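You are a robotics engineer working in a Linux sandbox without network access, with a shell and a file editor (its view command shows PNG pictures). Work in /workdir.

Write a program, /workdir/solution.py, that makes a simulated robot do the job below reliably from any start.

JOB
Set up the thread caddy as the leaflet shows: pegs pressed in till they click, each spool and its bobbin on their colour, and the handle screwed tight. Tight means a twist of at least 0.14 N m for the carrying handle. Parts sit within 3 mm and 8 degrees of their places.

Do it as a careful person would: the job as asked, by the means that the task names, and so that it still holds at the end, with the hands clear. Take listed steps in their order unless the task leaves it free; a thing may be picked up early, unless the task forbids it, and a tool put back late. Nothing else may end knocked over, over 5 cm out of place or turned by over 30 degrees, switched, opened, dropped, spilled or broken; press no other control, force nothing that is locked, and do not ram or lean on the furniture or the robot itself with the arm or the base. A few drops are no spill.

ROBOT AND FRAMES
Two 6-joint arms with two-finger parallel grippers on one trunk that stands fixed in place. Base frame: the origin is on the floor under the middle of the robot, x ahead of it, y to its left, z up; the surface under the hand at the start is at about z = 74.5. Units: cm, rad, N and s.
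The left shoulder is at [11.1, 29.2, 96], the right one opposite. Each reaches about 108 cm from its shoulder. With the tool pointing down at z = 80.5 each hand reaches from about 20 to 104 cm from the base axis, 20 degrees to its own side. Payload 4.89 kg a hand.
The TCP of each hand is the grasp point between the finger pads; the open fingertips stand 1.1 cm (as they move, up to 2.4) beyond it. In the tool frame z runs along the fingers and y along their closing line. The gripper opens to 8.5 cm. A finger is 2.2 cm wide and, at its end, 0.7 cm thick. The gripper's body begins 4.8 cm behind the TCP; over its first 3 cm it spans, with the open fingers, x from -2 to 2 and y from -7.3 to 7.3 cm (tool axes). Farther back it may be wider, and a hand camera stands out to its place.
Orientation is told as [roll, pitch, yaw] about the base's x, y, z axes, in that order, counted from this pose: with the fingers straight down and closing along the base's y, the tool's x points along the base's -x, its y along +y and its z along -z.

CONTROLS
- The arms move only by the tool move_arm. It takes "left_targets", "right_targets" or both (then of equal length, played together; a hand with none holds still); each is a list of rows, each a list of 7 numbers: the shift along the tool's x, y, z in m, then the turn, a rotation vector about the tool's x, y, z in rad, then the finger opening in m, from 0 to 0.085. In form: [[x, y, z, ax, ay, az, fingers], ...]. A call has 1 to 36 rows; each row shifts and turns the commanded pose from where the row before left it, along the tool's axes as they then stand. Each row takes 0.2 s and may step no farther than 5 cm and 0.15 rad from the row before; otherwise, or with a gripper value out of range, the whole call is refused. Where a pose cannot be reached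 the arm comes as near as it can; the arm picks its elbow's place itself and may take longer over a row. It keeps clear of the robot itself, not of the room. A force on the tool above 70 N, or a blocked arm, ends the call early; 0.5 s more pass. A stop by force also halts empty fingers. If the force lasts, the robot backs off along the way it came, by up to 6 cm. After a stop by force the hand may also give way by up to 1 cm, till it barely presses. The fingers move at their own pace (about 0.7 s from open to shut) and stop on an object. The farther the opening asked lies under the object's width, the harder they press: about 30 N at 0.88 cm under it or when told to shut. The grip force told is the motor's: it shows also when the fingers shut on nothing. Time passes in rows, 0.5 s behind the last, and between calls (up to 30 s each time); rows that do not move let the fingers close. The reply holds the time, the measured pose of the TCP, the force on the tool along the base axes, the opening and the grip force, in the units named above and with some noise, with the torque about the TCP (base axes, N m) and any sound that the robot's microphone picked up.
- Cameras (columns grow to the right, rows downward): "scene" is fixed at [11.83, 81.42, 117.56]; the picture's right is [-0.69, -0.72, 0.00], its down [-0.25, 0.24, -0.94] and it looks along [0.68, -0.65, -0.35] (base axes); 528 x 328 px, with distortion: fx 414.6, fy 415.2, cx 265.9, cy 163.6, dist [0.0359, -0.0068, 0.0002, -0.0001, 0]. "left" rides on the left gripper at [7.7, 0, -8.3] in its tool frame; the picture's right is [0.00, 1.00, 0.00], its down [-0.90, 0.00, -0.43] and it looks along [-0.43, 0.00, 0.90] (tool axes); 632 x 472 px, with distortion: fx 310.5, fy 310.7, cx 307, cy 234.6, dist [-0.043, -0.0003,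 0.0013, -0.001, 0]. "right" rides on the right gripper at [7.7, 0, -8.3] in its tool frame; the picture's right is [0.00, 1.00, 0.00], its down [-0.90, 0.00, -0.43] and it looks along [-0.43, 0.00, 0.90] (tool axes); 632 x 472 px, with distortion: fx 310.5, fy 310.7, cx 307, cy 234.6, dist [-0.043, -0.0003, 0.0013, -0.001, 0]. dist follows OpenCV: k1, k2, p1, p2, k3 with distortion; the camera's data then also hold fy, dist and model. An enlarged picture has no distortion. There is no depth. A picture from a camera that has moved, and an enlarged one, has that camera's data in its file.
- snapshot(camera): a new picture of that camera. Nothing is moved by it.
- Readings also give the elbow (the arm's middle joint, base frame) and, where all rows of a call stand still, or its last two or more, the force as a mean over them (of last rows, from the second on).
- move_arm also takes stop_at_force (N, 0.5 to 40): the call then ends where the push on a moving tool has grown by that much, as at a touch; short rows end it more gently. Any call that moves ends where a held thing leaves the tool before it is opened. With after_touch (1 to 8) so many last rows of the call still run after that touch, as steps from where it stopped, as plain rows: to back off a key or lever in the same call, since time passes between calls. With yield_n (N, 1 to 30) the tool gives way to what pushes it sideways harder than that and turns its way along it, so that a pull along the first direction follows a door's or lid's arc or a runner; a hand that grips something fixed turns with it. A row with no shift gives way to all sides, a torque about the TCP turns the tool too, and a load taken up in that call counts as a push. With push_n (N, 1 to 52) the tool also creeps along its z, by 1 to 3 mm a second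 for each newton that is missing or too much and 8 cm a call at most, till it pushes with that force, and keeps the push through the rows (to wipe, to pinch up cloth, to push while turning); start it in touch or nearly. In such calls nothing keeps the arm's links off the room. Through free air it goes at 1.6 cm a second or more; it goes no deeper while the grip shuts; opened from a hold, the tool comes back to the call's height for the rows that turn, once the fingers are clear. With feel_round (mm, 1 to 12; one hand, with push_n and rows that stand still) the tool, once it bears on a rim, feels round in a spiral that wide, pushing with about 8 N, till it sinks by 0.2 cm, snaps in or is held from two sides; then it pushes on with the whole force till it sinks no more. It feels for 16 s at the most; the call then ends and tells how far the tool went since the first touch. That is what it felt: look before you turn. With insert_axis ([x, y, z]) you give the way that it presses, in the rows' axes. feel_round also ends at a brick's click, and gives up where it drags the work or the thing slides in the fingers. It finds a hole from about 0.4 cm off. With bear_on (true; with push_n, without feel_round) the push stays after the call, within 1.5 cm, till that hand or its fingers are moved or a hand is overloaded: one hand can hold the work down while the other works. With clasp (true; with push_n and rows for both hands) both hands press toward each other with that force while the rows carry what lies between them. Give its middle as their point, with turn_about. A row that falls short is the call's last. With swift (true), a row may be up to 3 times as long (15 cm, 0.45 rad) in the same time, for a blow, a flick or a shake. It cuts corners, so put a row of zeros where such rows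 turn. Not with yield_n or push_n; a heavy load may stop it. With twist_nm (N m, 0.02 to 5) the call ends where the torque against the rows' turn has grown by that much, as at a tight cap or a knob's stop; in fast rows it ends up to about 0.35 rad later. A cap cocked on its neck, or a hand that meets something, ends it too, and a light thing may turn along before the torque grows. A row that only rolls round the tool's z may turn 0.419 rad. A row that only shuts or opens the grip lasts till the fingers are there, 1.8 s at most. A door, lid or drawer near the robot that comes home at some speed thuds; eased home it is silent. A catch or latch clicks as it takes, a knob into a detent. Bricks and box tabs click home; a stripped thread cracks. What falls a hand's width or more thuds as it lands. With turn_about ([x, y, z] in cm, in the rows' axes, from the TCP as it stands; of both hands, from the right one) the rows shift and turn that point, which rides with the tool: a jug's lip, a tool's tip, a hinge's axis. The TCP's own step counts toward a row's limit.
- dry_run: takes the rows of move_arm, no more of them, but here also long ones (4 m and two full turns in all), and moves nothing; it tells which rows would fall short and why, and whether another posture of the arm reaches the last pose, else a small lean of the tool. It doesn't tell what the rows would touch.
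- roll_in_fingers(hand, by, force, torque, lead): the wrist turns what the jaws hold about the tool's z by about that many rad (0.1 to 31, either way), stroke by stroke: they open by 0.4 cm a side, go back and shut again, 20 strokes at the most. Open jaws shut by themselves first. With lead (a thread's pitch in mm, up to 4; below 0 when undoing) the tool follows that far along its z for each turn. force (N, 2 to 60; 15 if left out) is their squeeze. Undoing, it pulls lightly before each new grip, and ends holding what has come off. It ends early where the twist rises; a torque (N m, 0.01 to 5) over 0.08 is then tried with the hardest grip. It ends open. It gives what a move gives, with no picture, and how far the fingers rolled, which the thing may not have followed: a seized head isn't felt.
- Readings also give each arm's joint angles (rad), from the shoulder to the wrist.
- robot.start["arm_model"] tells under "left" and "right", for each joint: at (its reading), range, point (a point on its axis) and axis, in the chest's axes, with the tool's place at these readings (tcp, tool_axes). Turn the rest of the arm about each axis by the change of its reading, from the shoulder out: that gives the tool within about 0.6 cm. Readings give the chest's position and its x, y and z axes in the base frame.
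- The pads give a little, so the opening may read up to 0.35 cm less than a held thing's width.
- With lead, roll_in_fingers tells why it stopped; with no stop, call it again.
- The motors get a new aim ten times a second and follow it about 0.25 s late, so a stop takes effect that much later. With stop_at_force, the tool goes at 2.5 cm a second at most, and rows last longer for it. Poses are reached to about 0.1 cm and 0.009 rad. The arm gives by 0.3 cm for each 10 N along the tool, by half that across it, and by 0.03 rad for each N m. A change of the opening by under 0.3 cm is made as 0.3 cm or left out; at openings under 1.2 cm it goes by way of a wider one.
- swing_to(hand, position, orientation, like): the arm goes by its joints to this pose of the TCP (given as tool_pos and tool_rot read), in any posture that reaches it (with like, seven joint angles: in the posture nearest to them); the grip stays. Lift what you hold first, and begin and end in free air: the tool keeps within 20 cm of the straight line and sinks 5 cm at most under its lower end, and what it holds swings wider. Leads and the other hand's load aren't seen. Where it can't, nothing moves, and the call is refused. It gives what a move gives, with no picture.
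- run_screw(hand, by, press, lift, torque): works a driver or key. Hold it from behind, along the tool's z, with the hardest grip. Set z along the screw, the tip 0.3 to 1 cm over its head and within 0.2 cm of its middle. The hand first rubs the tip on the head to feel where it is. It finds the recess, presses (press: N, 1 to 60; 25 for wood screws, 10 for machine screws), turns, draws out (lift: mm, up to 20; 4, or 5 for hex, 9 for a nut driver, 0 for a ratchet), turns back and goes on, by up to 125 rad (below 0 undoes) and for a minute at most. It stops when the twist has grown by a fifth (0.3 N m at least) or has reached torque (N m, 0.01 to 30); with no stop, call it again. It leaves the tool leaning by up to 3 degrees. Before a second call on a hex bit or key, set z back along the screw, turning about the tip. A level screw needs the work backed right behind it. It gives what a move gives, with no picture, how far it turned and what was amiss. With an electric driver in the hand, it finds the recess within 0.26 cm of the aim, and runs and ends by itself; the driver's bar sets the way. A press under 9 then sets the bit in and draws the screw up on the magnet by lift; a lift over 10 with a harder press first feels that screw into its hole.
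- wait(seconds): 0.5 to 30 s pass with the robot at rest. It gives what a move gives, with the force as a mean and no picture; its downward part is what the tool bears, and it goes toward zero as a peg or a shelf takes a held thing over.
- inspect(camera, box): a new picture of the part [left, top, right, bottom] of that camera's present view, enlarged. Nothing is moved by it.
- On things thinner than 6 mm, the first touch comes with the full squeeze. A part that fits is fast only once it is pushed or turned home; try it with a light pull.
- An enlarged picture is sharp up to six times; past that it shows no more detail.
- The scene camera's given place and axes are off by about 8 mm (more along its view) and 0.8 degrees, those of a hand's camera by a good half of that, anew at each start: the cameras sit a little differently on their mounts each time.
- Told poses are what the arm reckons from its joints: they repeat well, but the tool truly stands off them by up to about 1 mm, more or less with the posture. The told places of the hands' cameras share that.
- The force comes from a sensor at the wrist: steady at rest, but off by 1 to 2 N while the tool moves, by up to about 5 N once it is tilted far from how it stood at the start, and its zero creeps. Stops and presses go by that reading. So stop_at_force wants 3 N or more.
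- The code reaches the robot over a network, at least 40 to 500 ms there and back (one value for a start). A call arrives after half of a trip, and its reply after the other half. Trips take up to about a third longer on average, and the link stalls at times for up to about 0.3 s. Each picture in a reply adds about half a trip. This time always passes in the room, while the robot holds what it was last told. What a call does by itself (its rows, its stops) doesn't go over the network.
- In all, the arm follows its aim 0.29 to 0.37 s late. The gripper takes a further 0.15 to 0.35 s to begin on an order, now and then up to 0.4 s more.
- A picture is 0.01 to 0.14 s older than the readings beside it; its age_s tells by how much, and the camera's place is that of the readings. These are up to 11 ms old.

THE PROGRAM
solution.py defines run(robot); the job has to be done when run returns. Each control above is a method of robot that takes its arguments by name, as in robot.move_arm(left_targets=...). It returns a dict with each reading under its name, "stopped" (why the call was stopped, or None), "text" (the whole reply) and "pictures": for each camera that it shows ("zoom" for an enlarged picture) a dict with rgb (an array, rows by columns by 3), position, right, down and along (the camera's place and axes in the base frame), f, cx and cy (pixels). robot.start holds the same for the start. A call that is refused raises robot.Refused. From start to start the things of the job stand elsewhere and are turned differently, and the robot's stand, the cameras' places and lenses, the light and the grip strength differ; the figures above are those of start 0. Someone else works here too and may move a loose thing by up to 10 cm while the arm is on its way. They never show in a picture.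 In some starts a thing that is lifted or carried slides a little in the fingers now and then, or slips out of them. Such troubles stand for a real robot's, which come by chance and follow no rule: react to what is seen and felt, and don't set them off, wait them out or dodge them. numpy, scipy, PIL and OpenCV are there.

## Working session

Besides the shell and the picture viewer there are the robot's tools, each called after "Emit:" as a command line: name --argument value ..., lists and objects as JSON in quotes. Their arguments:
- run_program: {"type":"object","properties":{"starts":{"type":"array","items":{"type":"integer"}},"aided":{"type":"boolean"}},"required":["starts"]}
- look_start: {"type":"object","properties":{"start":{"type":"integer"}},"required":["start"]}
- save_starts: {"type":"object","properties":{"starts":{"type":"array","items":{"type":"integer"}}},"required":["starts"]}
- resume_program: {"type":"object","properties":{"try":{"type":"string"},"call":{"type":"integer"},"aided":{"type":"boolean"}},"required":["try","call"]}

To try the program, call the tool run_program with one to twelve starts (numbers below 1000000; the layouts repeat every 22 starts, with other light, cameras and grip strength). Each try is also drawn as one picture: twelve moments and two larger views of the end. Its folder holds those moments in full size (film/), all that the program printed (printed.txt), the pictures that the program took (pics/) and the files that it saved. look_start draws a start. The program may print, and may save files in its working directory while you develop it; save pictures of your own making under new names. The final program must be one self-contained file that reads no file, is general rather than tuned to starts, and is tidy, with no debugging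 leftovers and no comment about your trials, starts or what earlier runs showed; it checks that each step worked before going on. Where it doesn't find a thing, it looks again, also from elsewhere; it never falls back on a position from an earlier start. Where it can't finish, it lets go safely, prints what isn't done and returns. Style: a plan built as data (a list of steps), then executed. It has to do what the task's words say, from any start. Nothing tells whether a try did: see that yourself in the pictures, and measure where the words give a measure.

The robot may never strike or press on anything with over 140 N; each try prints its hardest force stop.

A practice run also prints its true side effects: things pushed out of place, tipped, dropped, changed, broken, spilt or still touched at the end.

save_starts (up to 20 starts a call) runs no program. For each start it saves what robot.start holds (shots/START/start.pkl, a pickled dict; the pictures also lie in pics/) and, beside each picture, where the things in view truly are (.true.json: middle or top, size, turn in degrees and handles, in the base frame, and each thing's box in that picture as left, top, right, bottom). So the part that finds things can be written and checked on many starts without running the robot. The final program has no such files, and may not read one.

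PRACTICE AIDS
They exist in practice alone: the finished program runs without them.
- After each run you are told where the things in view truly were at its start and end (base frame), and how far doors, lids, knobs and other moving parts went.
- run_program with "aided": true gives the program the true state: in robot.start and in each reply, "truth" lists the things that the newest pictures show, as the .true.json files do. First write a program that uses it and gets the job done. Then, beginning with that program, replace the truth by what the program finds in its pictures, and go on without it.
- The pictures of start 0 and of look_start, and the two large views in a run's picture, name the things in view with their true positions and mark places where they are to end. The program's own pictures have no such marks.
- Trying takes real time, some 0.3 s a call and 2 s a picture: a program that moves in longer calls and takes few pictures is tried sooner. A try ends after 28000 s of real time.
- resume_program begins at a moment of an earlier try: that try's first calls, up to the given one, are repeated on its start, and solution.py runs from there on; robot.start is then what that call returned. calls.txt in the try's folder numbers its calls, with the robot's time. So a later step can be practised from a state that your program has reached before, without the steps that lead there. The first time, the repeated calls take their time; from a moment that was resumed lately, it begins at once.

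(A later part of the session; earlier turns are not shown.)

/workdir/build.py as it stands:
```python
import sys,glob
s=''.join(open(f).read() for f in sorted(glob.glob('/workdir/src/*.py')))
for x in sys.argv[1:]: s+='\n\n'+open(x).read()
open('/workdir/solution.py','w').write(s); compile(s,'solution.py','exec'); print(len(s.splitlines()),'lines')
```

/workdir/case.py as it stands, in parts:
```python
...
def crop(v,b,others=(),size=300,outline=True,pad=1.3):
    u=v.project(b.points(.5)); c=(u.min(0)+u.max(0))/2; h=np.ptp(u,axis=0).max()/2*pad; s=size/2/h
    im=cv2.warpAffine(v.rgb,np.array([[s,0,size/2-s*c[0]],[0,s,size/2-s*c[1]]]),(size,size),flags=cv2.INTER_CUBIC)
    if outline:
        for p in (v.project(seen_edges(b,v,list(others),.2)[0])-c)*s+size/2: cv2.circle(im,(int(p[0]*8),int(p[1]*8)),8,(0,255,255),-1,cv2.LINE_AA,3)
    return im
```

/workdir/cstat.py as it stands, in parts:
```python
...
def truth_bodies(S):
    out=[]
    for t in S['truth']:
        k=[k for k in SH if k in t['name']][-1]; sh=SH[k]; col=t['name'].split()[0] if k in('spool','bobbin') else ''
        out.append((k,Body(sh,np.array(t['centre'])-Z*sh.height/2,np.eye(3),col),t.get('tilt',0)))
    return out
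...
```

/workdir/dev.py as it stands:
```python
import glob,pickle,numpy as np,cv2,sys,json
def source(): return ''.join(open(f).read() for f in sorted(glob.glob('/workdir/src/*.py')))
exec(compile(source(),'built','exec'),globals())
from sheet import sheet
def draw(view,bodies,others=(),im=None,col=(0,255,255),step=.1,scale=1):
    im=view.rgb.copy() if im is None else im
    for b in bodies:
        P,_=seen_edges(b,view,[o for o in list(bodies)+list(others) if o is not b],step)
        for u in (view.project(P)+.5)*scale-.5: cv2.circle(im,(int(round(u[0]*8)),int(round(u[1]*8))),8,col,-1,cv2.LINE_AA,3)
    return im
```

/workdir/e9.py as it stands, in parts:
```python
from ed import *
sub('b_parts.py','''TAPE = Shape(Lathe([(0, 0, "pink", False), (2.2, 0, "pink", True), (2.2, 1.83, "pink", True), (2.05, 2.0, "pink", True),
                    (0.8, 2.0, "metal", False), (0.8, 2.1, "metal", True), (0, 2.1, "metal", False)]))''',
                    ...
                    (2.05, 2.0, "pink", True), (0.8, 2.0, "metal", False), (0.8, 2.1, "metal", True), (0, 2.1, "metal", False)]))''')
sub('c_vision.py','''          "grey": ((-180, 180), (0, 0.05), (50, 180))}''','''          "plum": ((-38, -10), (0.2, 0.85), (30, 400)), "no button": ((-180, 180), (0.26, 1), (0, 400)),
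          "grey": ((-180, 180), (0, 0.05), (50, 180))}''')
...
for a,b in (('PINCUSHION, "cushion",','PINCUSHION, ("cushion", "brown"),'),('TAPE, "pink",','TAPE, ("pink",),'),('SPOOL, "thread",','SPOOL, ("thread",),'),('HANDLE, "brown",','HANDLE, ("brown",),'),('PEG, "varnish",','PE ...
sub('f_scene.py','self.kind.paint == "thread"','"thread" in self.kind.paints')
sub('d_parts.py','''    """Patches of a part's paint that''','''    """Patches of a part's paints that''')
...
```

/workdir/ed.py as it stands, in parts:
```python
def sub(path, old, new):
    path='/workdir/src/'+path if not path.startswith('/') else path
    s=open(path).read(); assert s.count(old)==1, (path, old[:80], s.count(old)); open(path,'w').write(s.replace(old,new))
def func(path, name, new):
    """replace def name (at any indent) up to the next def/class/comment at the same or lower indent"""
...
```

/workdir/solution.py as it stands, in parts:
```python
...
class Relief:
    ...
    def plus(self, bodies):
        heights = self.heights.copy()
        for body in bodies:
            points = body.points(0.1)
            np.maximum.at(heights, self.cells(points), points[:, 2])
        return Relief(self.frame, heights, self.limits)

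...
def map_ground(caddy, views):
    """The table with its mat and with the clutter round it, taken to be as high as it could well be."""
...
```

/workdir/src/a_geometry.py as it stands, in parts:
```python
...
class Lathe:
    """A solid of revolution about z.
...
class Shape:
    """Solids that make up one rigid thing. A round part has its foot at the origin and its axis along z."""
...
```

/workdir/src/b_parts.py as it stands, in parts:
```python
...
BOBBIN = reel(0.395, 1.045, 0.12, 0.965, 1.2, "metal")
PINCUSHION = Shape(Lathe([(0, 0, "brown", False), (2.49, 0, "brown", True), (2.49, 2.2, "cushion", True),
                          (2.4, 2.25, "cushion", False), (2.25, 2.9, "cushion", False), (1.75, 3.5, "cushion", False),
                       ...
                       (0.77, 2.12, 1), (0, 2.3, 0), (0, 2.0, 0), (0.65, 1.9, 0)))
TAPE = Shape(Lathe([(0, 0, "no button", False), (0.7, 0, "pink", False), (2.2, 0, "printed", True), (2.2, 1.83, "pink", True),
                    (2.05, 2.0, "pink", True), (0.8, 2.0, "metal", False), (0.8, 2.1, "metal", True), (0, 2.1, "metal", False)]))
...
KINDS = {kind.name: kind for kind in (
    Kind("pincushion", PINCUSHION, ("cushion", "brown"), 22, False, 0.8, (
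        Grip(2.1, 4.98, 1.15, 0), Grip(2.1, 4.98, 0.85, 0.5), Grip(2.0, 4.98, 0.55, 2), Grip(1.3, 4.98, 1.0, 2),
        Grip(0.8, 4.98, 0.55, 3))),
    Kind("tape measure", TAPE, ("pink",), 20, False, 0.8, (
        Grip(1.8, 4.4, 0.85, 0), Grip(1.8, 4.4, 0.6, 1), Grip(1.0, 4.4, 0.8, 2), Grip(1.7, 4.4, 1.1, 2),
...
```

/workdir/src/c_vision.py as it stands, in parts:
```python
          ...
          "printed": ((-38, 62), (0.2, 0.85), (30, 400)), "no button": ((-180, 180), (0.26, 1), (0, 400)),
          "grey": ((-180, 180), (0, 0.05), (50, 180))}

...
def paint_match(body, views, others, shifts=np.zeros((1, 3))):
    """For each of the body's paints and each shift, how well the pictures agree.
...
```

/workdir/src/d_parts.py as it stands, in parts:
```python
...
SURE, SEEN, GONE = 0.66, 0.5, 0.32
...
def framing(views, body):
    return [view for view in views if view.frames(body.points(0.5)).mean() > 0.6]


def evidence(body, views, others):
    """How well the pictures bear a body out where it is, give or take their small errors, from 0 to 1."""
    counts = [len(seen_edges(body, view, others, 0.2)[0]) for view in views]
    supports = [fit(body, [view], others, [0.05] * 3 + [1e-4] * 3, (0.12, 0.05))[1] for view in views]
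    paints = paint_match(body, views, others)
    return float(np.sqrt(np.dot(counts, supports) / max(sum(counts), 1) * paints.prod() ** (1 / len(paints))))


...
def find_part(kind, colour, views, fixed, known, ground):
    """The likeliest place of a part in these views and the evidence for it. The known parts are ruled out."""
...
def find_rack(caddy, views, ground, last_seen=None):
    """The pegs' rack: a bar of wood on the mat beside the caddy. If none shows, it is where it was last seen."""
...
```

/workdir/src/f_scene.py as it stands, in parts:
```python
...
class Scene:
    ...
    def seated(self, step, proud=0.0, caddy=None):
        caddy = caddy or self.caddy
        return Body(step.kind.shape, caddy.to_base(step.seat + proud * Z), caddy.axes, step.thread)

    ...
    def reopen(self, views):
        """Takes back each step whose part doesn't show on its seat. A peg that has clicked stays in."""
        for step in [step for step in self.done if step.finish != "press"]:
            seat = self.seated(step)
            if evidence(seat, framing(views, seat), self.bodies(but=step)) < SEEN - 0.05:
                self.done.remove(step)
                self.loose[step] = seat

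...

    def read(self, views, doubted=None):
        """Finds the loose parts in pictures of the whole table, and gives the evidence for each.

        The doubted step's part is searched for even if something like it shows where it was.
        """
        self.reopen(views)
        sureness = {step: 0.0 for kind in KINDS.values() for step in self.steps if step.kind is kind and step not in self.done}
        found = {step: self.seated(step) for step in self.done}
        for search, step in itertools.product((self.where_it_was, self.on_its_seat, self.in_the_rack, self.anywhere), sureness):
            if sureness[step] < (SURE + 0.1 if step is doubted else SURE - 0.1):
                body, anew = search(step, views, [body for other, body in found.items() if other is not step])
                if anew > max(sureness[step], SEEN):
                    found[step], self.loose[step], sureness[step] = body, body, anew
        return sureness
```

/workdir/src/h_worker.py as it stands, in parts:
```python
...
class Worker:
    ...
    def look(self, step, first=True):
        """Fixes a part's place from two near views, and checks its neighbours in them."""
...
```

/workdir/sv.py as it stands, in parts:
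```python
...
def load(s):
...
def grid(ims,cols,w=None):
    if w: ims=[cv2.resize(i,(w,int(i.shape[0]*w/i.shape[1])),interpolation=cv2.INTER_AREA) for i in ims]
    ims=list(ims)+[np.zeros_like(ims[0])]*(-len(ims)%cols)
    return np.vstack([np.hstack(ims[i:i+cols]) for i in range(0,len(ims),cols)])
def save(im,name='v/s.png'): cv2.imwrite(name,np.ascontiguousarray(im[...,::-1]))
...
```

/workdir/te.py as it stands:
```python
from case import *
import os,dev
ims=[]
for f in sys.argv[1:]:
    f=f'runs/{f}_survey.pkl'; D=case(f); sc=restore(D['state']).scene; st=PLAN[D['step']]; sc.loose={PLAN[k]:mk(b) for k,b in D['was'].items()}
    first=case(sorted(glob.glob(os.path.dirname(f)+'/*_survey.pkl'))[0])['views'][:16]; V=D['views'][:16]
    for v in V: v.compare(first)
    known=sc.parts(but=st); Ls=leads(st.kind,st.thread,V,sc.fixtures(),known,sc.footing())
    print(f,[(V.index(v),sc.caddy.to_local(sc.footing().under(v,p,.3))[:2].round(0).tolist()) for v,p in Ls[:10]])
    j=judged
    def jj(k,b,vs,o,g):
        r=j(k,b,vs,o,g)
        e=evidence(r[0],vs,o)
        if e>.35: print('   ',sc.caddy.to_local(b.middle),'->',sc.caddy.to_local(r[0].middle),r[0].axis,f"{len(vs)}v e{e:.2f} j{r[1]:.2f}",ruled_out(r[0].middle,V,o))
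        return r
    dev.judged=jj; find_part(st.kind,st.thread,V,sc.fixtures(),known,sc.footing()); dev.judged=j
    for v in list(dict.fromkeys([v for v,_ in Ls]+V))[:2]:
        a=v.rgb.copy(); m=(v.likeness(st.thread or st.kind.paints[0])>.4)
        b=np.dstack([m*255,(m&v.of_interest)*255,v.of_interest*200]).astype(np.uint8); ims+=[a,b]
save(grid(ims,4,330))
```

View /workdir/v/s.png

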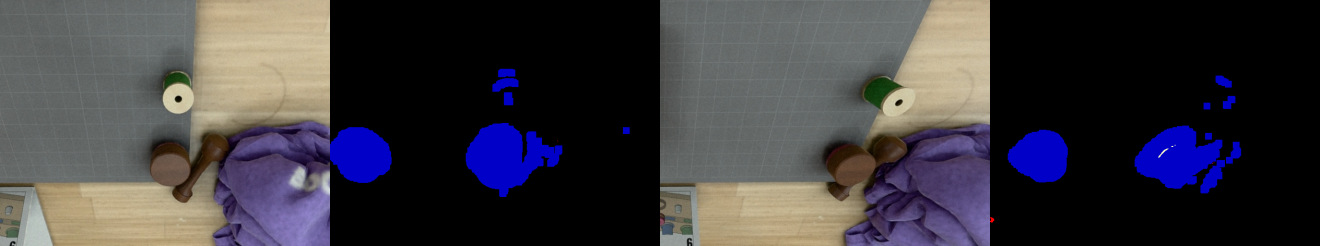

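```bash
cd /workdir && export OMP_NUM_THREADS=1 OPENBLAS_NUM_THREADS=1 && python - <<'E'
from ed import *
sub('b_parts.py','(2.2, 1.83, "pink", True)','(2.2, 1.83, "printed", True)')
sub('b_parts.py','PINCUSHION = Shape(Lathe([(0, 0, "brown", False)','PINCUSHION = Shape(Lathe([(0, 0, "glossy", False)')
sub('c_vision.py','''          "grey": ((-180''','''          "glossy": ((3, 32), (0.22, 1), (25, 150)), "grey": ((-180''')
func('f_scene.py','read','''
    def read(self, views, doubted=None):
        """Finds the loose parts in pictures of the whole table, and gives the evidence for each.

        The doubted step's part is searched for even if something like it shows where it was, and a poor
        sighting of it is kept for a closer look.
        """
        self.reopen(views)
        sureness = {step: 0.0 for kind in KINDS.values() for step in self.steps if step.kind is kind and step not in self.done}
        found = {step: self.seated(step) for step in self.done}
        for search, step in itertools.product((self.where_it_was, self.on_its_seat, self.in_the_rack, self.anywhere), sureness):
            if sureness[step] < (SURE + 0.1 if step is doubted else SURE - 0.1):
                body, anew = search(step, views, [body for other, body in found.items() if other is not step])
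                if anew > max(sureness[step], GONE if step is doubted else SEEN):
                    self.loose[step], sureness[step] = body, anew
                if sureness[step] > SEEN:
                    found[step] = self.loose[step]
        return sureness
''')
E
cat > t19.py <<'E'
from cstat import *
from case import crop
import dev
np.set_printoptions(precision=2,suppress=True,linewidth=200)
ims=[]
for s,col in ((8,'yellow'),(19,'red'),(14,'yellow'),(21,'yellow')):
    S=load(s); V=S['left_tiles']+S['right_tiles']; c=S['left_caddy']
    g=map_ground(c,V); rack=find_rack(c,V,g); g2=g.plus([c,rack])
    TB={(k,b.colour):(b,tl) for k,b,tl in truth_bodies(S)}; tb=TB['bobbin',col][0]
    known=[b for (k,cc),(b,tl) in TB.items() if k=='spool' and tl==0]
    j=judged
    def jj(k,b,vs,o,g):
        r=j(k,b,vs,o,g)
        if np.linalg.norm(b.middle-tb.middle)<2: print('   ',b.middle-tb.middle,b.axis,'->',r[0].middle-tb.middle,r[0].axis,f"{len(vs)}v j{r[1]:.2f}",paint_match(r[0],vs,o).ravel())
        return r
    dev.judged=jj; print(s); b,e=find_part(KINDS['bobbin'],col,V,[c,rack],known,g2); dev.judged=j
    vs=framing(V,tb); print('truth e',evidence(tb,vs,[c]),paint_match(tb,vs,[c]).ravel())
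    ims+=[crop(v,tb,size=200,pad=1.8,outline=False) for v in (vs*2)[:3]]
save(grid(ims,6))
E
python t19.py
```

```text
8
    [ 0.25 -0.08 -0.8 ] [0. 0. 1.] -> [ 0.06 -0.05  0.24] [-0.33  0.07  0.94] 1v j0.41 [0.08 0.99]
    [-0.05  0.   -0.1 ] [0. 0. 1.] -> [ 0.06 -0.05  0.25] [-0.33  0.05  0.94] 1v j0.42 [0.08 0.99]
    [ 0.32 -0.07 -0.55] [-0.26  0.15  0.96] -> [ 0.06 -0.05  0.25] [-0.32  0.06  0.94] 1v j0.41 [0.08 1.  ]
    [ 0.32 -0.07 -0.55] [-0.26 -0.15  0.96] -> [ 0.05 -0.03  0.27] [-0.33  0.02  0.94] 1v j0.41 [0.08 0.99]
    [ 0.18 -0.21 -0.55] [0.   0.3  0.96] -> [ 0.06 -0.05  0.25] [-0.33  0.06  0.94] 1v j0.41 [0.08 1.  ]
    [ 0.15 -0.13  0.15] [-0.26  0.15  0.96] -> [ 0.06 -0.05  0.25] [-0.33  0.07  0.94] 1v j0.41 [0.08 0.99]
    [0.15 0.01 0.15] [-0.26 -0.15  0.96] -> [ 0.05 -0.03  0.27] [-0.33  0.03  0.94] 1v j0.41 [0.08 0.99]
    [ 0.09 -0.12  0.33] [-0.49  0.28  0.83] -> [ 0.06 -0.05  0.25] [-0.32  0.06  0.94] 1v j0.41 [0.08 1.  ]
truth e 0.5830729293385818 [0.39 0.87]
19
    [ 0.29  0.19 -0.8 ] [0. 0. 1.] -> [0.15 0.11 0.24] [-0.29 -0.15  0.95] 1v j0.43 [0.08 1.  ]
    [ 0.36  0.16 -0.55] [-0.26 -0.15  0.96] -> [0.15 0.11 0.25] [-0.29 -0.15  0.94] 1v j0.43 [0.08 1.  ]
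    [ 0.36  0.16 -0.55] [-0.26  0.15  0.96] -> [0.18 0.09 0.2 ] [-0.3  -0.1   0.95] 1v j0.43 [0.08 1.  ]
    [ 0.45  0.27 -0.37] [-0.49 -0.28  0.83] -> [0.15 0.1  0.25] [-0.29 -0.15  0.94] 1v j0.43 [0.08 1.  ]
truth e 0.6318605910176295 [0.4  0.86]
14
    [-0.14  0.05 -0.3 ] [0. 0. 1.] -> [-0.12 -0.    0.08] [-0.23  0.1   0.97] 1v j0.43 [0.08 0.97]
    [-0.01 -0.09 -0.25] [-0.26  0.15  0.96] -> [-0.12 -0.    0.07] [-0.24  0.1   0.97] 1v j0.43 [0.08 0.97]
    [-0.29 -0.09 -0.25] [0.26 0.15 0.96] -> [-0.23 -0.06 -0.27] [0.05 0.13 0.99] 1v j0.21 [0.01 0.83]
    [-0.15 -0.09 -0.25] [0.   0.3  0.96] -> [-0.12 -0.    0.08] [-0.23  0.1   0.97] 1v j0.43 [0.08 0.96]
    [-0.04 -0.04 -0.25] [-0.26  0.15  0.96] -> [-0.12 -0.    0.07] [-0.24  0.1   0.97] 1v j0.43 [0.08 0.97]
    [-0.32 -0.04 -0.25] [0.26 0.15 0.96] -> [-0.23 -0.02 -0.31] [0.06 0.06 1.  ] 1v j0.21 [0.01 0.83]
    [-0.04 -0.04 -0.25] [-0.26 -0.15  0.96] -> [-0.12 -0.    0.07] [-0.23  0.1   0.97] 1v j0.43 [0.08 0.96]
truth e 0.18239599176602792 [0.01 0.83]
21
    [-0.04  0.15 -0.5 ] [0. 0. 1.] -> [-0.05  0.15 -0.04] [-0.22 -0.2   0.95] 1v j0.43 [0.08 1.  ]
    [-0.01  0.18 -0.5 ] [0. 0. 1.] -> [-0.05  0.15 -0.03] [-0.22 -0.2   0.95] 1v j0.44 [0.08 1.  ]
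    [-0.08  0.13 -0.25] [-0.26 -0.15  0.96] -> [-0.05  0.15 -0.03] [-0.22 -0.2   0.95] 1v j0.44 [0.08 1.  ]
    [-0.08  0.27 -0.25] [-0.   -0.3   0.96] -> [-0.06  0.15 -0.  ] [-0.23 -0.22  0.95] 1v j0.44 [0.08 1.  ]
    [-0.36 -0.01 -0.25] [0.26 0.15 0.96] -> [-0.07  0.19 -0.35] [-0.07 -0.15  0.99] 1v j0.23 [0.01 0.85]
    [ 0.04  0.24 -0.25] [-0.26 -0.15  0.96] -> [-0.05  0.15 -0.03] [-0.22 -0.2   0.95] 1v j0.44 [0.08 1.  ]
    [-0.1   0.24 -0.25] [-0.   -0.3   0.96] -> [-0.06  0.16 -0.  ] [-0.23 -0.22  0.95] 1v j0.44 [0.08 1.  ]
    [-0.01  0.2  -0.07] [-0.49 -0.28  0.83] -> [-0.04  0.17 -0.05] [-0.23 -0.22  0.95] 1v j0.44 [0.08 1.  ]
truth e 0.2154247320628425 [0.04 0.71]
```

View /workdir/v/s.png

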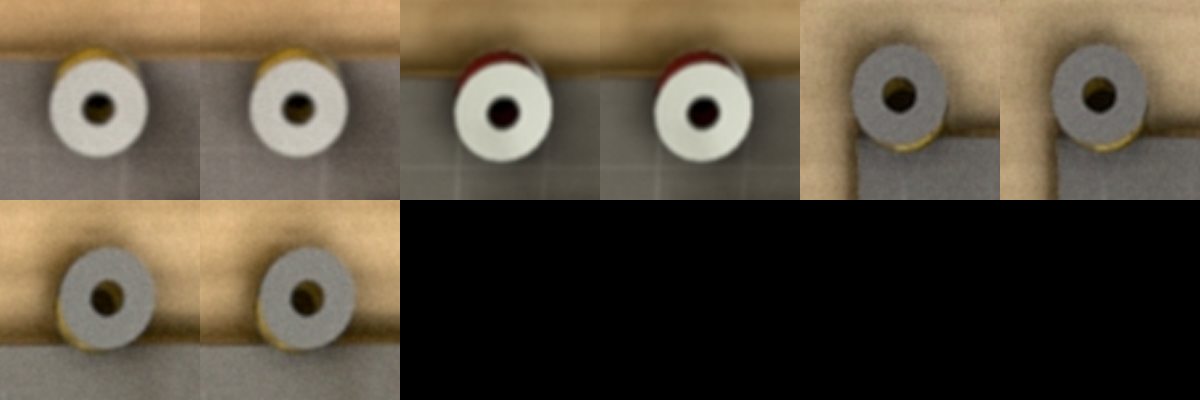

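```bash
cd /workdir && export OMP_NUM_THREADS=1 OPENBLAS_NUM_THREADS=1 && python te.py 024_start9/0217; grep -n "thimble" -A30 runs/024_start9/log.txt | sed -n 8,45p | cut -c1-200
```

```text
runs/024_start9/0217_survey.pkl [(5, [-16.0, -1.0]), (5, [-18.0, -4.0]), (2, [-16.0, -1.0]), (2, [-18.0, -5.0])]
    [-15.66   0.78  -0.48] -> [-15.66   0.88  -0.57] [-0.12  0.07  0.99] 3v e0.52 j0.00 False
    [-15.94  -4.89   1.31] -> [-15.88  -4.7    0.79] [0.01 0.02 1.  ] 3v e0.50 j0.50 False
    [-15.72  -0.89   0.54] -> [-15.82  -1.     0.41] [ 0.04 -0.01  1.  ] 3v e0.54 j0.54 False
    [-18.06  -4.32   3.1 ] -> [-18.19  -4.44   3.18] [-0.02  0.1   1.  ] 3v e0.43 j0.43 False
    [-15.51   0.75  -0.47] -> [-15.51   0.86  -0.62] [ 0.01  0.05 -1.  ] 3v e0.53 j0.00 False
    [-16.71  -1.49   1.45] -> [-16.69  -1.68   1.63] [-0.15  0.27  0.95] 3v e0.57 j0.51 False
    [-15.66   0.52  -0.14] -> [-15.68   0.64  -0.23] [-0.16 -0.27  0.95] 3v e0.54 j0.49 False
    [-18.9   -6.06   4.25] -> [-18.88  -5.99   4.02] [-0.13 -0.99  0.02] 3v e0.48 j0.43 False
    [-16.65  -0.61  -0.15] -> [-16.54  -0.69  -0.22] [ 0.98 -0.18  0.09] 3v e0.63 j0.57 False
    [-18.56  -5.58   3.91] -> [-18.53  -5.6    3.69] [-0.01  0.4   0.92] 3v e0.52 j0.00 False
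    [-15.96  -1.16   0.91] -> [-16.11  -1.32   0.95] [0.51 0.22 0.83] 3v e0.60 j0.54 False
    [-16.35  -0.92   0.6 ] -> [-16.19  -0.86   0.38] [-0.56  0.3   0.77] 3v e0.60 j0.54 False
    [-15.22  -0.71   1.41] -> [-15.25  -0.75   1.27] [-0.52 -0.26  0.81] 4v e0.45 j0.40 False
    [-16.91  -6.4    1.98] -> [-17.09  -6.72   2.18] [-0.56  0.43  0.71] 2v e0.60 j0.54 False
    [-15.71  -4.79   0.9 ] -> [-15.76  -4.63   0.64] [0.22 0.31 0.93] 3v e0.48 j0.43 False
    [-16.48  -5.27   2.23] -> [-16.64  -5.37   2.07] [ 0.19 -0.14  0.97] 3v e0.50 j0.45 False
39-289s  caddy [ 0.02 -0.01  0.  ] yaw -0.000 sup 0.88
40:289s read 16 pics 6s  thimble e0.82 at[-3.8 -7.6  3.3] err[ 0.11  0.   -0.04] tilt 13.0/167
41-314s  look l moved [-0.05 -0.01  0.06] err[ 0.05 -0.01  0.02] tilt 13.0/167 e 0.92
42-314s  pick l>lie[14.3 h3.5 p6.9/0.7 q3.8/1.0] lean -2.67 grip 0.8,0.35 at [-3.9 -7.6  3.3] ax [ 0.2   0.09 -0.97] z 80.18
43-323s  there e 0.94 [-0.01  0.03 -0.  ]
44-327s  there e 0.83 [ 0.01  0.02 -0.02]
45-335s  load 174 shift(tool) [-0.07  0.01 -0.03] turn [-0.002, -0.02] sup 0.81 err[-0.03 -0.11 -0.02] tilt 84.2/97
46-340s    call 176 move {'stop_a': 3.5} z 77.64 F [ 2.1  1.2 -1.4] Mz -0.19 gap 1.83 TOUCH 
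47-360s  look r moved [ 0.12  0.27 -0.08] err[ 0.07  0.11 -0.11] tilt 79.7/90 e 0.74
48-360s  pick r[8.3 h2.0 p4.2/1.1 q2.0/0.3] lean 0.31 grip 1.3,0.5 at [-15.6 -28.7   0.9] ax [-0.57 -0.8   0.18] z 77.48
49-368s  there e 0.81 [ 0.01 -0.12  0.01]
50-372s  there e 0.87 [ 0.03 -0.06  0.05]
51-380s    call 191 move {} z 84.39 F [0.7 0.7 0.4] Mz 0.0 gap 0.87 stopped in row 21 (right hand): the held thing left the tool; the commanded pose is now the measured one 
52-380s TROUBLE in go call 191 it has slipped out of the fingers
53-410s  caddy [-0. -0. -0.] yaw -0.000 sup 0.92
54:410s read 16 pics 8s  thimble e0.55 at[-16.5  -0.7  -0.2] err[-0.62  1.58 -1.24] tilt 84.7/90
55-442s  caddy [-0.04  0.01 -0.  ] yaw -0.000 sup 0.88
56:442s read 28 pics 35s  thimble e0.63 at[-16.4  -2.3   1. ] err[-0.17  0.03 -0.02] tilt 88.8/90
57-483s  look r moved [-0.07 -0.06  0.02] err[-0.29 -0.03  0.03] tilt 86.3/90 e 0.75
58-483s  pick r>lie[5.5 h3.5 p1.5/0.3 q0.5/0.2] lean -1.41 grip 0.8,0.35 at [-16.5  -2.4   1. ] ax [-0.97  0.25  0.07] z 78.26
59-491s  there e 0.67 [-0.04  0.03 -0.04]
60-495s  there e 0.54 [-0.1   0.03 -0.04]
61-502s  load 248 shift(tool) [-0.1   0.02  0.02] turn [-0.0, 0.01] sup 0.50 err[-0.18 -0.07 -0.03] tilt 85.9/82
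62-506s    call 250 move {'stop_a': 3.5} z 78.56 F [1.2 1.  1.4] Mz -0.01 gap 1.91 TOUCH 
63-518s  look r moved [ 0.08  0.39 -0.19] err[-0.03 -0.04 -0.04] tilt 80.9/90 e 0.71
64-518s  pick r>up[7.2 h2.5 p1.5/0.5 q3.2/0.9] lean 0.94 grip 1.3,0.35 at [-14.5 -22.4   1. ] ax [0.98 0.1  0.16] z 78.05
65-523s  there e 0.88 [0.07 0.02 0.  ]
66-527s  there e 0.87 [0.08 0.05 0.04]
67-534s  load 265 shift(tool) [-0.07  0.02 -0.01] turn [0.001, 0.013] sup 0.76 err[ 0.08 -0.    0.03] tilt 0.3/9
68-538s    call 267 move {'stop_a': 3.5} z 77.87 F [1.9 0.1 1.5] Mz 0.07 gap 1.88 TOUCH 
69-550s  look r moved [-0.22 -0.09 -0.25] err[ 0.    0.03 -0.05] tilt 0.0/0 e 0.90
70-550s  pick r[0.0 h0.0 p0.0/0.0 q0.0/0.0] lean 0.00 grip 1.4,1.05 at [-15.  -22.7   1.1] ax [-0. -0.  1.] z 77.99
71-554s  there e 0.94 [-0.    0.01  0.07]
72-558s  there e 0.90 [-0.07 -0.    0.06]
73-565s  load 282 shift(tool) [ 0.1   0.02 -0.02] turn [-0.0, -0.001] sup 0.85 err[ 0.01 -0.01  0.02] tilt 0.6/1
74-565s  caddy [-0.04 -0.05  0.  ] yaw -0.000 sup 0.72
75-567s  load 284 shift(tool) [-0.01  0.01 -0.03] turn [0.001, -0.003] sup 0.87 err[-0.03 -0.01 -0.04] tilt 0.6/0
76-567s  caddy [ 0.    0.01 -0.  ] yaw -0.000 sup 0.64
```

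View /workdir/v/s.png

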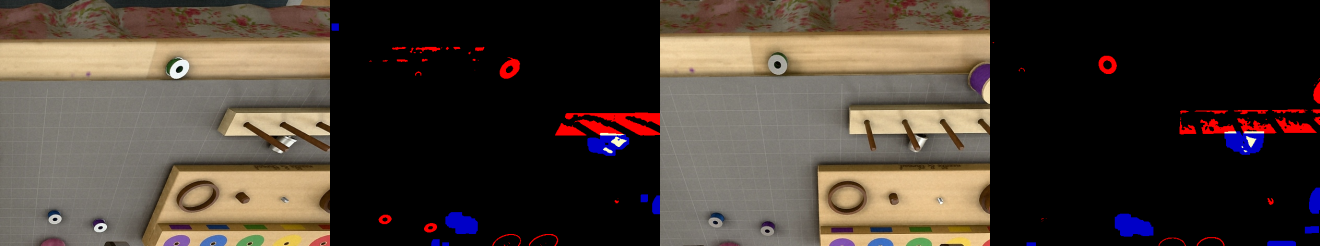

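```bash
cd /workdir && python build.py x_log.py && python -c "import ast;ast.parse(open('solution.py').read())" && df -h . | tail -1 && du -sh runs
```

```text
2175 lines
/dev/vda        252G  5.0G   77G   7% /
3.0G	runs
```

Emit:
run_program --starts '[66,68,70,71,72,73,75,76,77,79]'

```text
start 66: the program ran to its end; ended at 1246 s after 580 calls; force stops 0; side effects: none; picture: runs/025_start66/film.png
truly, at the start (base frame, cm): red spool middle [65.6, 53.8, 77.4], turned -105.0 degrees; red bobbin middle [59.4, -19.9, 75.1], turned -117.0 degrees; yellow spool middle [60.0, 54.2, 77.4], turned 124.0 degrees; yellow bobbin middle [62.2, -12.4, 75.8], turned 118.0 degrees; green spool middle [71.4, 51.2, 77.4], turned 126.0 degrees; green bobbin middle [81.9, -25.2, 75.8], turned -22.0 degrees; blue spool middle [75.4, 31.3, 77.4], turned -14.0 degrees; blue bobbin middle [66.3, -24.1, 75.8], turned -115.0 degrees; purple spool middle [68.2, 31.7, 77.4], turned 20.0 degrees; purple bobbin middle [75.6, -11.8, 75.8], turned 33.0 degrees; pincushion middle [87.6, 50.7, 77.2], turned 143.0 degrees; thimble middle [89.6, -7.6, 76.4], turned -127.0 degrees; tape measure middle [87.4, -15.2, 76.3], turned 137.0 degrees; spool peg middle [62.6, 20.5, 79.4], turned -85.0 degrees; spool peg middle [63.0, 16.0, 79.4], turned -85.0 degrees; spool peg middle [63.3, 11.5, 79.4], turned -85.0 degrees
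truly, at the end (base frame, cm): red spool middle [81.7, 24.6, 81.2], turned 118.0 degrees; red bobbin middle [81.6, 24.7, 84.0], turned -131.0 degrees; yellow spool middle [82.2, 18.9, 81.2], turned 72.0 degrees; yellow bobbin middle [82.1, 18.9, 84.0], turned 102.0 degrees; green spool middle [82.6, 13.2, 81.2], turned 81.0 degrees; green bobbin middle [82.5, 13.1, 84.0], turned -33.0 degrees; blue spool middle [83.0, 7.3, 81.2], turned -63.0 degrees; blue bobbin middle [83.0, 7.3, 84.0], turned -129.0 degrees; purple spool middle [83.6, 1.6, 81.2], turned -23.0 degrees; purple bobbin middle [83.4, 1.6, 84.0], turned -3.0 degrees; pincushion middle [73.4, 22.9, 79.2], turned 128.0 degrees; thimble middle [74.6, 7.8, 78.4], turned -112.0 degrees; tape measure middle [75.1, 1.5, 78.3], turned 167.0 degrees; spool peg middle [81.7, 24.7, 81.5], turned -24.0 degrees; spool peg middle [82.1, 18.9, 81.6], turned -40.0 degrees; spool peg middle [82.6, 13.1, 81.5], turned -40.0 degrees
The red spool: it has been moved.
The caddy is set up.
done 19 real 6175 cpu 379

start 68: the program ran to its end; ended at 1779 s after 760 calls; force stops 0; side effects: none; picture: runs/025_start68/film.png
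truly, at the start (base frame, cm): red spool middle [44.3, 28.1, 77.4], turned -172.0 degrees; red bobbin middle [62.7, -27.4, 75.8], turned 100.0 degrees; yellow spool middle [47.7, 43.0, 77.4], turned -144.0 degrees; yellow bobbin middle [49.3, -32.5, 75.8], turned 1.0 degrees; green spool middle [62.3, 44.7, 77.4], turned 3.0 degrees; green bobbin middle [55.8, -36.8, 75.8], turned 105.0 degrees; blue spool middle [46.2, 6.5, 77.4], turned 150.0 degrees; blue bobbin middle [62.8, -36.8, 75.8], turned 129.0 degrees; purple spool middle [49.9, 30.9, 77.4], turned -129.0 degrees; purple bobbin middle [57.1, -14.3, 75.8], turned 4.0 degrees; pincushion middle [72.3, 26.7, 77.2], turned 48.0 degrees; thimble middle [73.3, -17.2, 76.4], turned 48.0 degrees; tape measure middle [72.8, -32.0, 76.3], turned -14.0 degrees; spool peg middle [49.8, 11.8, 79.4], turned -87.0 degrees; spool peg middle [50.0, 7.3, 79.4], turned -87.0 degrees; spool peg middle [50.2, 2.9, 79.4], turned -87.0 degrees
truly, at the end (base frame, cm): red spool middle [69.0, 15.3, 81.2], turned -127.0 degrees; red bobbin middle [68.9, 15.3, 84.0], turned 132.0 degrees; yellow spool middle [69.2, 9.6, 81.2], turned 170.0 degrees; yellow bobbin middle [69.2, 9.5, 84.0], turned 31.0 degrees; green spool middle [69.6, 3.7, 81.2], turned -42.0 degrees; green bobbin middle [69.5, 3.7, 84.0], turned 144.0 degrees; blue spool middle [69.8, -2.1, 81.2], turned 117.0 degrees; blue bobbin middle [69.8, -2.0, 84.0], turned 144.0 degrees; purple spool middle [70.1, -7.8, 81.2], turned -174.0 degrees; purple bobbin middle [70.0, -7.8, 84.0], turned 64.0 degrees; pincushion middle [60.7, 13.8, 79.2], turned 33.0 degrees; thimble middle [61.5, -1.2, 78.4], turned 4.0 degrees; tape measure middle [61.6, -7.6, 78.3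], turned 15.0 degrees; spool peg middle [69.0, 15.3, 81.5], turned -147.0 degrees; spool peg middle [69.2, 9.6, 81.5], turned -72.0 degrees; spool peg middle [69.5, 3.8, 81.5], turned -132.0 degrees
The handle: there is no way to take it.
The handle: there is no way to take it.
The handle: there is no way to take it.
The handle: there is no way to take it.
The handle: there is no way to take it.
The handle: there is no way to take it.
The handle: there is no way to take it.
The handle: there is no way to take it.
The handle: there is no way to take it.
Stopping: gave up on the handle.
Not done: handle.
done 18 real 7465 cpu 615

start 70: the program ran to its end; ended at 1447 s after 686 calls; force stops 0; side effects: none; picture: runs/025_start70/film.png
truly, at the start (base frame, cm): red spool middle [46.7, 29.8, 77.4], turned -174.0 degrees; red bobbin middle [56.5, 0.4, 75.8], turned 26.0 degrees; yellow spool middle [50.0, 40.4, 77.4], turned -89.0 degrees; yellow bobbin middle [53.6, -17.0, 75.6], turned -24.0 degrees; green spool middle [46.4, 23.0, 77.4], turned -147.0 degrees; green bobbin middle [60.7, -26.2, 75.8], turned -12.0 degrees; blue spool middle [58.8, 36.7, 77.4], turned -9.0 degrees; blue bobbin middle [65.0, -18.9, 75.8], turned -2.0 degrees; purple spool middle [53.7, 54.0, 77.4], turned -156.0 degrees; purple bobbin middle [76.1, 20.7, 75.8], turned -156.0 degrees; pincushion middle [67.2, 55.8, 77.2], turned 42.0 degrees; thimble middle [68.0, -1.5, 76.4], turned -56.0 degrees; tape measure middle [77.9, -8.7, 76.3], turned 70.0 degrees; spool peg middle [49.8, 24.3, 79.4], turned -77.0 degrees; spool peg middle [50.8, 19.9, 79.4], turned -77.0 degrees; spool peg middle [51.8, 15.5, 79.4], turned -77.0 degrees
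truly, at the end (base frame, cm): red spool middle [68.0, 31.1, 81.2], turned -129.0 degrees; red bobbin middle [67.9, 31.1, 84.0], turned 104.0 degrees; yellow spool middle [69.3, 25.5, 81.2], turned -167.0 degrees; yellow bobbin middle [69.3, 25.5, 84.0], turned -24.0 degrees; green spool middle [70.6, 19.8, 81.2], turned 170.0 degrees; green bobbin middle [70.6, 19.9, 84.0], turned 65.0 degrees; blue spool middle [71.9, 14.2, 81.2], turned -54.0 degrees; blue bobbin middle [71.8, 14.2, 84.0], turned 52.0 degrees; purple spool middle [73.2, 8.5, 81.2], turned 159.0 degrees; purple bobbin middle [76.1, 20.7, 75.8], turned -156.0 degrees; pincushion middle [67.2, 55.8, 77.2], turned 42.0 degrees; thimble middle [68.0, -1.5, 76.4], turned -56.0 degrees; tape measure middle [77.9, -8.7, 76.3], turned 70.0 degrees; spool peg middle [68.0, 31.1, 81.5], turned -156.0 degrees; spool peg middle [69.3, 25.5, 81.5], turned -32.0 degrees; spool peg middle [70.6, 19.8, 81.6], turned -61.0 degrees
The yellow spool: it has been moved.
The purple bobbin: it has been moved.
The purple bobbin: it has been moved.
The purple bobbin: it has been moved.
The purple bobbin: it has been moved.
The purple bobbin: it has been moved.
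The purple bobbin: it has been moved.
The purple bobbin: it has been moved.
The purple bobbin: it has been moved.
The purple bobbin: it has been moved.
Stopping: gave up on the purple bobbin.
Not done: purple bobbin, pincushion, thimble, tape measure, handle.
done 14 real 5718 cpu 443

start 71: the simulator could not run this start; take another

start 72: the program ran to its end; ended at 1120 s after 540 calls; force stops 0; side effects: none; picture: runs/025_start72/film.png
truly, at the start (base frame, cm): red spool middle [55.5, 5.6, 77.4], turned -88.0 degrees; red bobbin middle [47.0, -32.0, 75.8], turned -18.0 degrees; yellow spool middle [63.5, 20.0, 77.4], turned -137.0 degrees; yellow bobbin middle [40.8, -40.8, 75.8], turned -23.0 degrees; green spool middle [57.0, 19.9, 77.4], turned 92.0 degrees; green bobbin middle [35.6, -52.5, 75.8], turned -51.0 degrees; blue spool middle [63.4, 5.3, 77.4], turned -27.0 degrees; blue bobbin middle [41.1, -35.7, 75.8], turned 136.0 degrees; purple spool middle [52.6, -1.3, 77.4], turned 11.0 degrees; purple bobbin middle [71.3, -32.8, 75.8], turned -119.0 degrees; pincushion middle [81.6, 2.3, 77.2], turned 24.0 degrees; thimble middle [68.7, -47.7, 76.4], turned -52.0 degrees; tape measure middle [60.7, -51.8, 76.3], turned -74.0 degrees; spool peg middle [51.4, -8.0, 79.4], turned -105.0 degrees; spool peg middle [50.2, -12.3, 79.4], turned -105.0 degrees; spool peg middle [49.1, -16.7, 79.4], turned -105.0 degrees
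truly, at the end (base frame, cm): red spool middle [70.6, -10.4, 81.2], turned -127.0 degrees; red bobbin middle [70.6, -10.3, 84.0], turned 38.0 degrees; yellow spool middle [69.1, -16.0, 81.2], turned -81.0 degrees; yellow bobbin middle [69.1, -16.0, 84.0], turned 6.0 degrees; green spool middle [67.7, -21.6, 81.2], turned 99.0 degrees; green bobbin middle [67.8, -21.6, 84.0], turned -35.0 degrees; blue spool middle [66.3, -27.3, 81.2], turned 16.0 degrees; blue bobbin middle [66.2, -27.2, 84.0], turned 160.0 degrees; purple spool middle [64.8, -32.8, 81.2], turned 8.0 degrees; purple bobbin middle [64.8, -32.8, 84.0], turned -114.0 degrees; pincushion middle [62.2, -9.3, 79.2], turned 54.0 degrees; thimble middle [58.5, -23.9, 78.4], turned -53.0 degrees; tape measure middle [56.8, -30.0, 78.3], turned -44.0 degrees; spool peg middle [70.6, -10.4, 81.5], turned -164.0 degrees; spool peg middle [69.2, -16.0, 81.5], turned -150.0 degrees; spool peg middle [67.7, -21.6, 81.5], turned -150.0 degrees
The caddy is set up.
done 19 real 6034 cpu 346

start 73: the simulator could not run this start; take another

start 75: the program ran to its end; ended at 1632 s after 606 calls; force stops 0; side effects: none; picture: runs/025_start75/film.png
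truly, at the start (base frame, cm): red spool middle [74.0, 35.5, 77.4], turned 111.0 degrees; red bobbin middle [80.8, -31.2, 75.8], turned 150.0 degrees; yellow spool middle [61.2, 51.0, 77.4], turned -63.0 degrees; yellow bobbin middle [76.0, -33.2, 75.8], turned 104.0 degrees; green spool middle [53.7, 43.3, 77.4], turned 140.0 degrees; green bobbin middle [65.1, -11.3, 75.1], turned 92.0 degrees; blue spool middle [69.7, 43.0, 77.4], turned -130.0 degrees; blue bobbin middle [89.9, -17.6, 75.8], turned -86.0 degrees; purple spool middle [61.4, 11.4, 77.4], turned -118.0 degrees; purple bobbin middle [90.0, -9.7, 75.8], turned -64.0 degrees; pincushion middle [80.1, 46.0, 77.2], turned 106.0 degrees; thimble middle [88.2, -5.4, 76.4], turned 100.0 degrees; tape measure middle [97.2, -15.3, 76.3], turned 110.0 degrees; spool peg middle [64.8, 17.5, 79.4], turned -77.0 degrees; spool peg middle [65.8, 13.1, 79.4], turned -77.0 degrees; spool peg middle [66.8, 8.7, 79.4], turned -77.0 degrees
truly, at the end (base frame, cm): red spool middle [82.9, 24.3, 81.2], turned 67.0 degrees; red bobbin middle [82.8, 24.4, 84.0], turned 135.0 degrees; yellow spool middle [84.3, 18.7, 81.2], turned -107.0 degrees; yellow bobbin middle [84.2, 18.8, 84.0], turned 90.0 degrees; green spool middle [85.6, 13.1, 81.2], turned 95.0 degrees; green bobbin middle [85.5, 13.1, 84.0], turned 61.0 degrees; blue spool middle [86.9, 7.5, 81.2], turned -175.0 degrees; blue bobbin middle [86.8, 7.5, 84.0], turned -72.0 degrees; purple spool middle [88.2, 1.9, 81.2], turned -162.0 degrees; purple bobbin middle [88.2, 1.8, 84.0], turned -2.0 degrees; pincushion middle [75.1, 21.5, 79.2], turned 105.0 degrees; thimble middle [78.4, 6.7, 78.4], turned 55.0 degrees; tape measure middle [79.9, 0.4,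 78.3], turned 125.0 degrees; spool peg middle [82.9, 24.4, 81.5], turned -2.0 degrees; spool peg middle [84.3, 18.8, 81.5], turned -31.0 degrees; spool peg middle [85.6, 13.1, 81.5], turned -32.0 degrees
The caddy is set up.
done 19 real 6896 cpu 347

start 76: the simulator could not run this start; take another

start 77: the program ran to its end; ended at 1332 s after 607 calls; force stops 0; side effects: none; picture: runs/025_start77/film.png
truly, at the start (base frame, cm): red spool middle [72.4, 20.9, 77.4], turned -121.0 degrees; red bobbin middle [53.3, -38.7, 75.1], turned -94.0 degrees; yellow spool middle [72.6, 31.5, 77.4], turned -148.0 degrees; yellow bobbin middle [61.7, -50.0, 75.1], turned -25.0 degrees; green spool middle [58.1, 17.9, 77.4], turned 74.0 degrees; green bobbin middle [56.1, -25.7, 75.8], turned 2.0 degrees; blue spool middle [56.3, 8.4, 77.4], turned -160.0 degrees; blue bobbin middle [67.8, -35.1, 75.8], turned 124.0 degrees; purple spool middle [66.0, 27.1, 77.4], turned 105.0 degrees; purple bobbin middle [69.1, -26.6, 75.8], turned -125.0 degrees; pincushion middle [83.8, 32.2, 77.2], turned -44.0 degrees; thimble middle [75.5, -32.1, 76.4], turned -29.0 degrees; tape measure middle [76.7, -39.3, 76.3], turned -39.0 degrees; spool peg middle [60.9, 3.1, 79.4], turned -92.0 degrees; spool peg middle [60.8, -1.4, 79.4], turned -92.0 degrees; spool peg middle [60.6, -5.9, 79.4], turned -92.0 degrees
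truly, at the end (base frame, cm): red spool middle [80.2, 5.0, 81.2], turned -159.0 degrees; red bobbin middle [80.3, 5.0, 84.0], turned -65.0 degrees; yellow spool middle [80.1, -0.7, 81.2], turned 165.0 degrees; yellow bobbin middle [80.1, -0.8, 84.0], turned 81.0 degrees; green spool middle [79.9, -6.6, 81.2], turned 109.0 degrees; green bobbin middle [79.9, -6.5, 84.0], turned 17.0 degrees; blue spool middle [79.7, -12.4, 81.2], turned -115.0 degrees; blue bobbin middle [79.7, -12.3, 84.0], turned 139.0 degrees; purple spool middle [79.4, -18.3, 81.2], turned 126.0 degrees; purple bobbin middle [79.5, -18.1, 84.0], turned -100.0 degrees; pincushion middle [71.9, 4.3, 79.2], turned -50.0 degrees; thimble middle [71.4, -10.9, 78.4], turned -14.0 degrees; tape measure middle [71.2, -17.3, 78.3], turned -9.0 degrees; spool peg middle [80.3, 5.0, 81.5], turned -17.0 degrees; spool peg middle [80.1, -0.8, 81.5], turned -47.0 degrees; spool peg middle [79.9, -6.6, 81.5], turned -137.0 degrees
The pincushion: it has slipped out of the fingers.
The pincushion: it has slipped out of the fingers.
The caddy is set up.
done 19 real 6347 cpu 335

start 79: the program ran to its end; ended at 1432 s after 596 calls; force stops 0; side effects: none; picture: runs/025_start79/film.png
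truly, at the start (base frame, cm): red spool middle [71.8, 28.8, 77.4], turned 125.0 degrees; red bobbin middle [51.0, -18.0, 75.5], turned 7.0 degrees; yellow spool middle [58.5, 3.5, 77.4], turned 163.0 degrees; yellow bobbin middle [58.8, -41.1, 75.8], turned -30.0 degrees; green spool middle [62.9, 17.5, 77.4], turned 11.0 degrees; green bobbin middle [53.7, -43.1, 75.8], turned 179.0 degrees; blue spool middle [60.1, 32.0, 77.4], turned 30.0 degrees; blue bobbin middle [57.8, -23.5, 75.8], turned -78.0 degrees; purple spool middle [71.7, 20.6, 77.4], turned -167.0 degrees; purple bobbin middle [73.0, -33.1, 75.8], turned -31.0 degrees; pincushion middle [87.0, 16.3, 77.2], turned -8.0 degrees; thimble middle [81.5, -35.9, 76.4], turned -164.0 degrees; tape measure middle [74.1, -45.7, 76.3], turned -150.0 degrees; spool peg middle [58.0, -1.5, 79.4], turned -94.0 degrees; spool peg middle [57.6, -6.0, 79.4], turned -94.0 degrees; spool peg middle [57.3, -10.5, 79.4], turned -94.0 degrees
truly, at the end (base frame, cm): red spool middle [77.3, -0.2, 81.2], turned 79.0 degrees; red bobbin middle [77.4, -0.2, 84.0], turned -9.0 degrees; yellow spool middle [77.0, -6.0, 81.2], turned 109.0 degrees; yellow bobbin middle [77.0, -6.0, 84.0], turned -13.0 degrees; green spool middle [76.6, -11.7, 81.2], turned 64.0 degrees; green bobbin middle [76.5, -11.8, 84.0], turned -165.0 degrees; blue spool middle [76.2, -17.5, 81.2], turned -20.0 degrees; blue bobbin middle [76.2, -17.4, 84.0], turned 174.0 degrees; purple spool middle [75.8, -23.4, 81.2], turned -146.0 degrees; purple bobbin middle [75.8, -23.4, 84.0], turned -12.0 degrees; pincushion middle [69.0, -0.7, 79.2], turned -23.0 degrees; thimble middle [67.9, -15.8, 78.4], turned -166.0 degrees; tape measure middle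 [67.5, -22.1, 78.3], turned -120.0 degrees; spool peg middle [77.4, -0.2, 81.6], turned -155.0 degrees; spool peg middle [77.0, -6.0, 81.5], turned -139.0 degrees; spool peg middle [76.6, -11.8, 81.5], turned -139.0 degrees
The red bobbin: the blue bobbin is not where it was.
The handle: it has slipped out of the fingers.
The caddy is set up.
done 19 real 6768 cpu 361
```

```bash
cd /workdir; for s in 71 73 76; do tail -n 2 runs/025_start$s/log.txt | cut -c1-150; grep "==" runs/025_start$s/log.txt | tail -1; done; tail -qn1 runs/025_start{66,68,72}/log.txt; dmesg 2>/dev/null | tail -3; grep "== purple bobbin" -A8 runs/025_start70/log.txt | cut -c1-200;  grep "== handle" -A8 runs/025_start68/log.txt | cut -c1-200; ls runs/025_start70/*trouble.jpg runs/025_start68/*trouble.jpg runs/025_start66/*trouble.jpg| head -30
```

```text
953s  done 
953s == handle call 444 real 3307
953s == handle call 444 real 3307
944s  done 
944s == handle call 459 real 3582
944s == handle call 459 real 3582
960s  there e 0.93 [-0.01 -0.05  0.11]
964s  there e 0.95 [-0.01 -0.06  0.15]
947s == tape measure call 483 real 2397
1246s {'move': 2689, 'snap': 7, 'insp': 188, 'roll': 650} rss 405
1778s {'move': 4038, 'snap': 10, 'insp': 616} rss 442
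1120s {'move': 2568, 'snap': 8, 'insp': 157, 'roll': 633} rss 450
826s == purple bobbin call 396 real 2062
836s  look l moved [ 0.01 -0.03  0.  ]  e 0.71
836s  pick l[0.0 h0.0 p0.0/0.0 q0.0/0.0] lean 0.00 grip 1.1,0.95 at [ 5.6 -0.4  0.6] ax [-0. -0.  1.] z 77.78
841s  there e 0.71 [ 0.    0.02 -0.02]
846s TROUBLE in still_there call 404 it has been moved
878s  caddy [ 0.03 -0.03  0.  ] yaw -0.000 sup 0.72
878s read 16 pics 5s  
898s  look l moved [-0.    0.01  0.  ]  e 0.72
898s  pick l[0.0 h0.0 p0.0/0.0 q0.0/0.0] lean 0.00 grip 1.1,0.95 at [ 5.6 -0.4  0.6] ax [-0. -0.  1.] z 77.78
1022s == handle call 443 real 5090
1039s  look l moved [-0.02  0.04 -0.07]  e 0.79
1048s  look l moved [ 0.01 -0.01 -0.  ]  e 0.80
1048s TROUBLE in attempt call 452 there is no way to take it
1091s  caddy [0.04 0.01 0.  ] yaw 0.001 sup 0.74
1091s read 16 pics 13s  
1124s  look l moved [ 0.   -0.    0.01]  e 0.77
1132s  look l moved [-0.   -0.02 -0.01]  e 0.79
1132s TROUBLE in attempt call 487 there is no way to take it
runs/025_start66/0181_trouble.jpg
runs/025_start68/0452_trouble.jpg
runs/025_start68/0487_trouble.jpg
runs/025_start68/0522_trouble.jpg
runs/025_start68/0557_trouble.jpg
runs/025_start68/0592_trouble.jpg
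runs/025_start68/0627_trouble.jpg
runs/025_start68/0688_trouble.jpg
runs/025_start68/0723_trouble.jpg
runs/025_start68/0758_trouble.jpg
runs/025_start70/0205_trouble.jpg
runs/025_start70/0404_trouble.jpg
runs/025_start70/0439_trouble.jpg
runs/025_start70/0474_trouble.jpg
runs/025_start70/0509_trouble.jpg
runs/025_start70/0544_trouble.jpg
runs/025_start70/0579_trouble.jpg
runs/025_start70/0614_trouble.jpg
runs/025_start70/0649_trouble.jpg
runs/025_start70/0684_trouble.jpg
```

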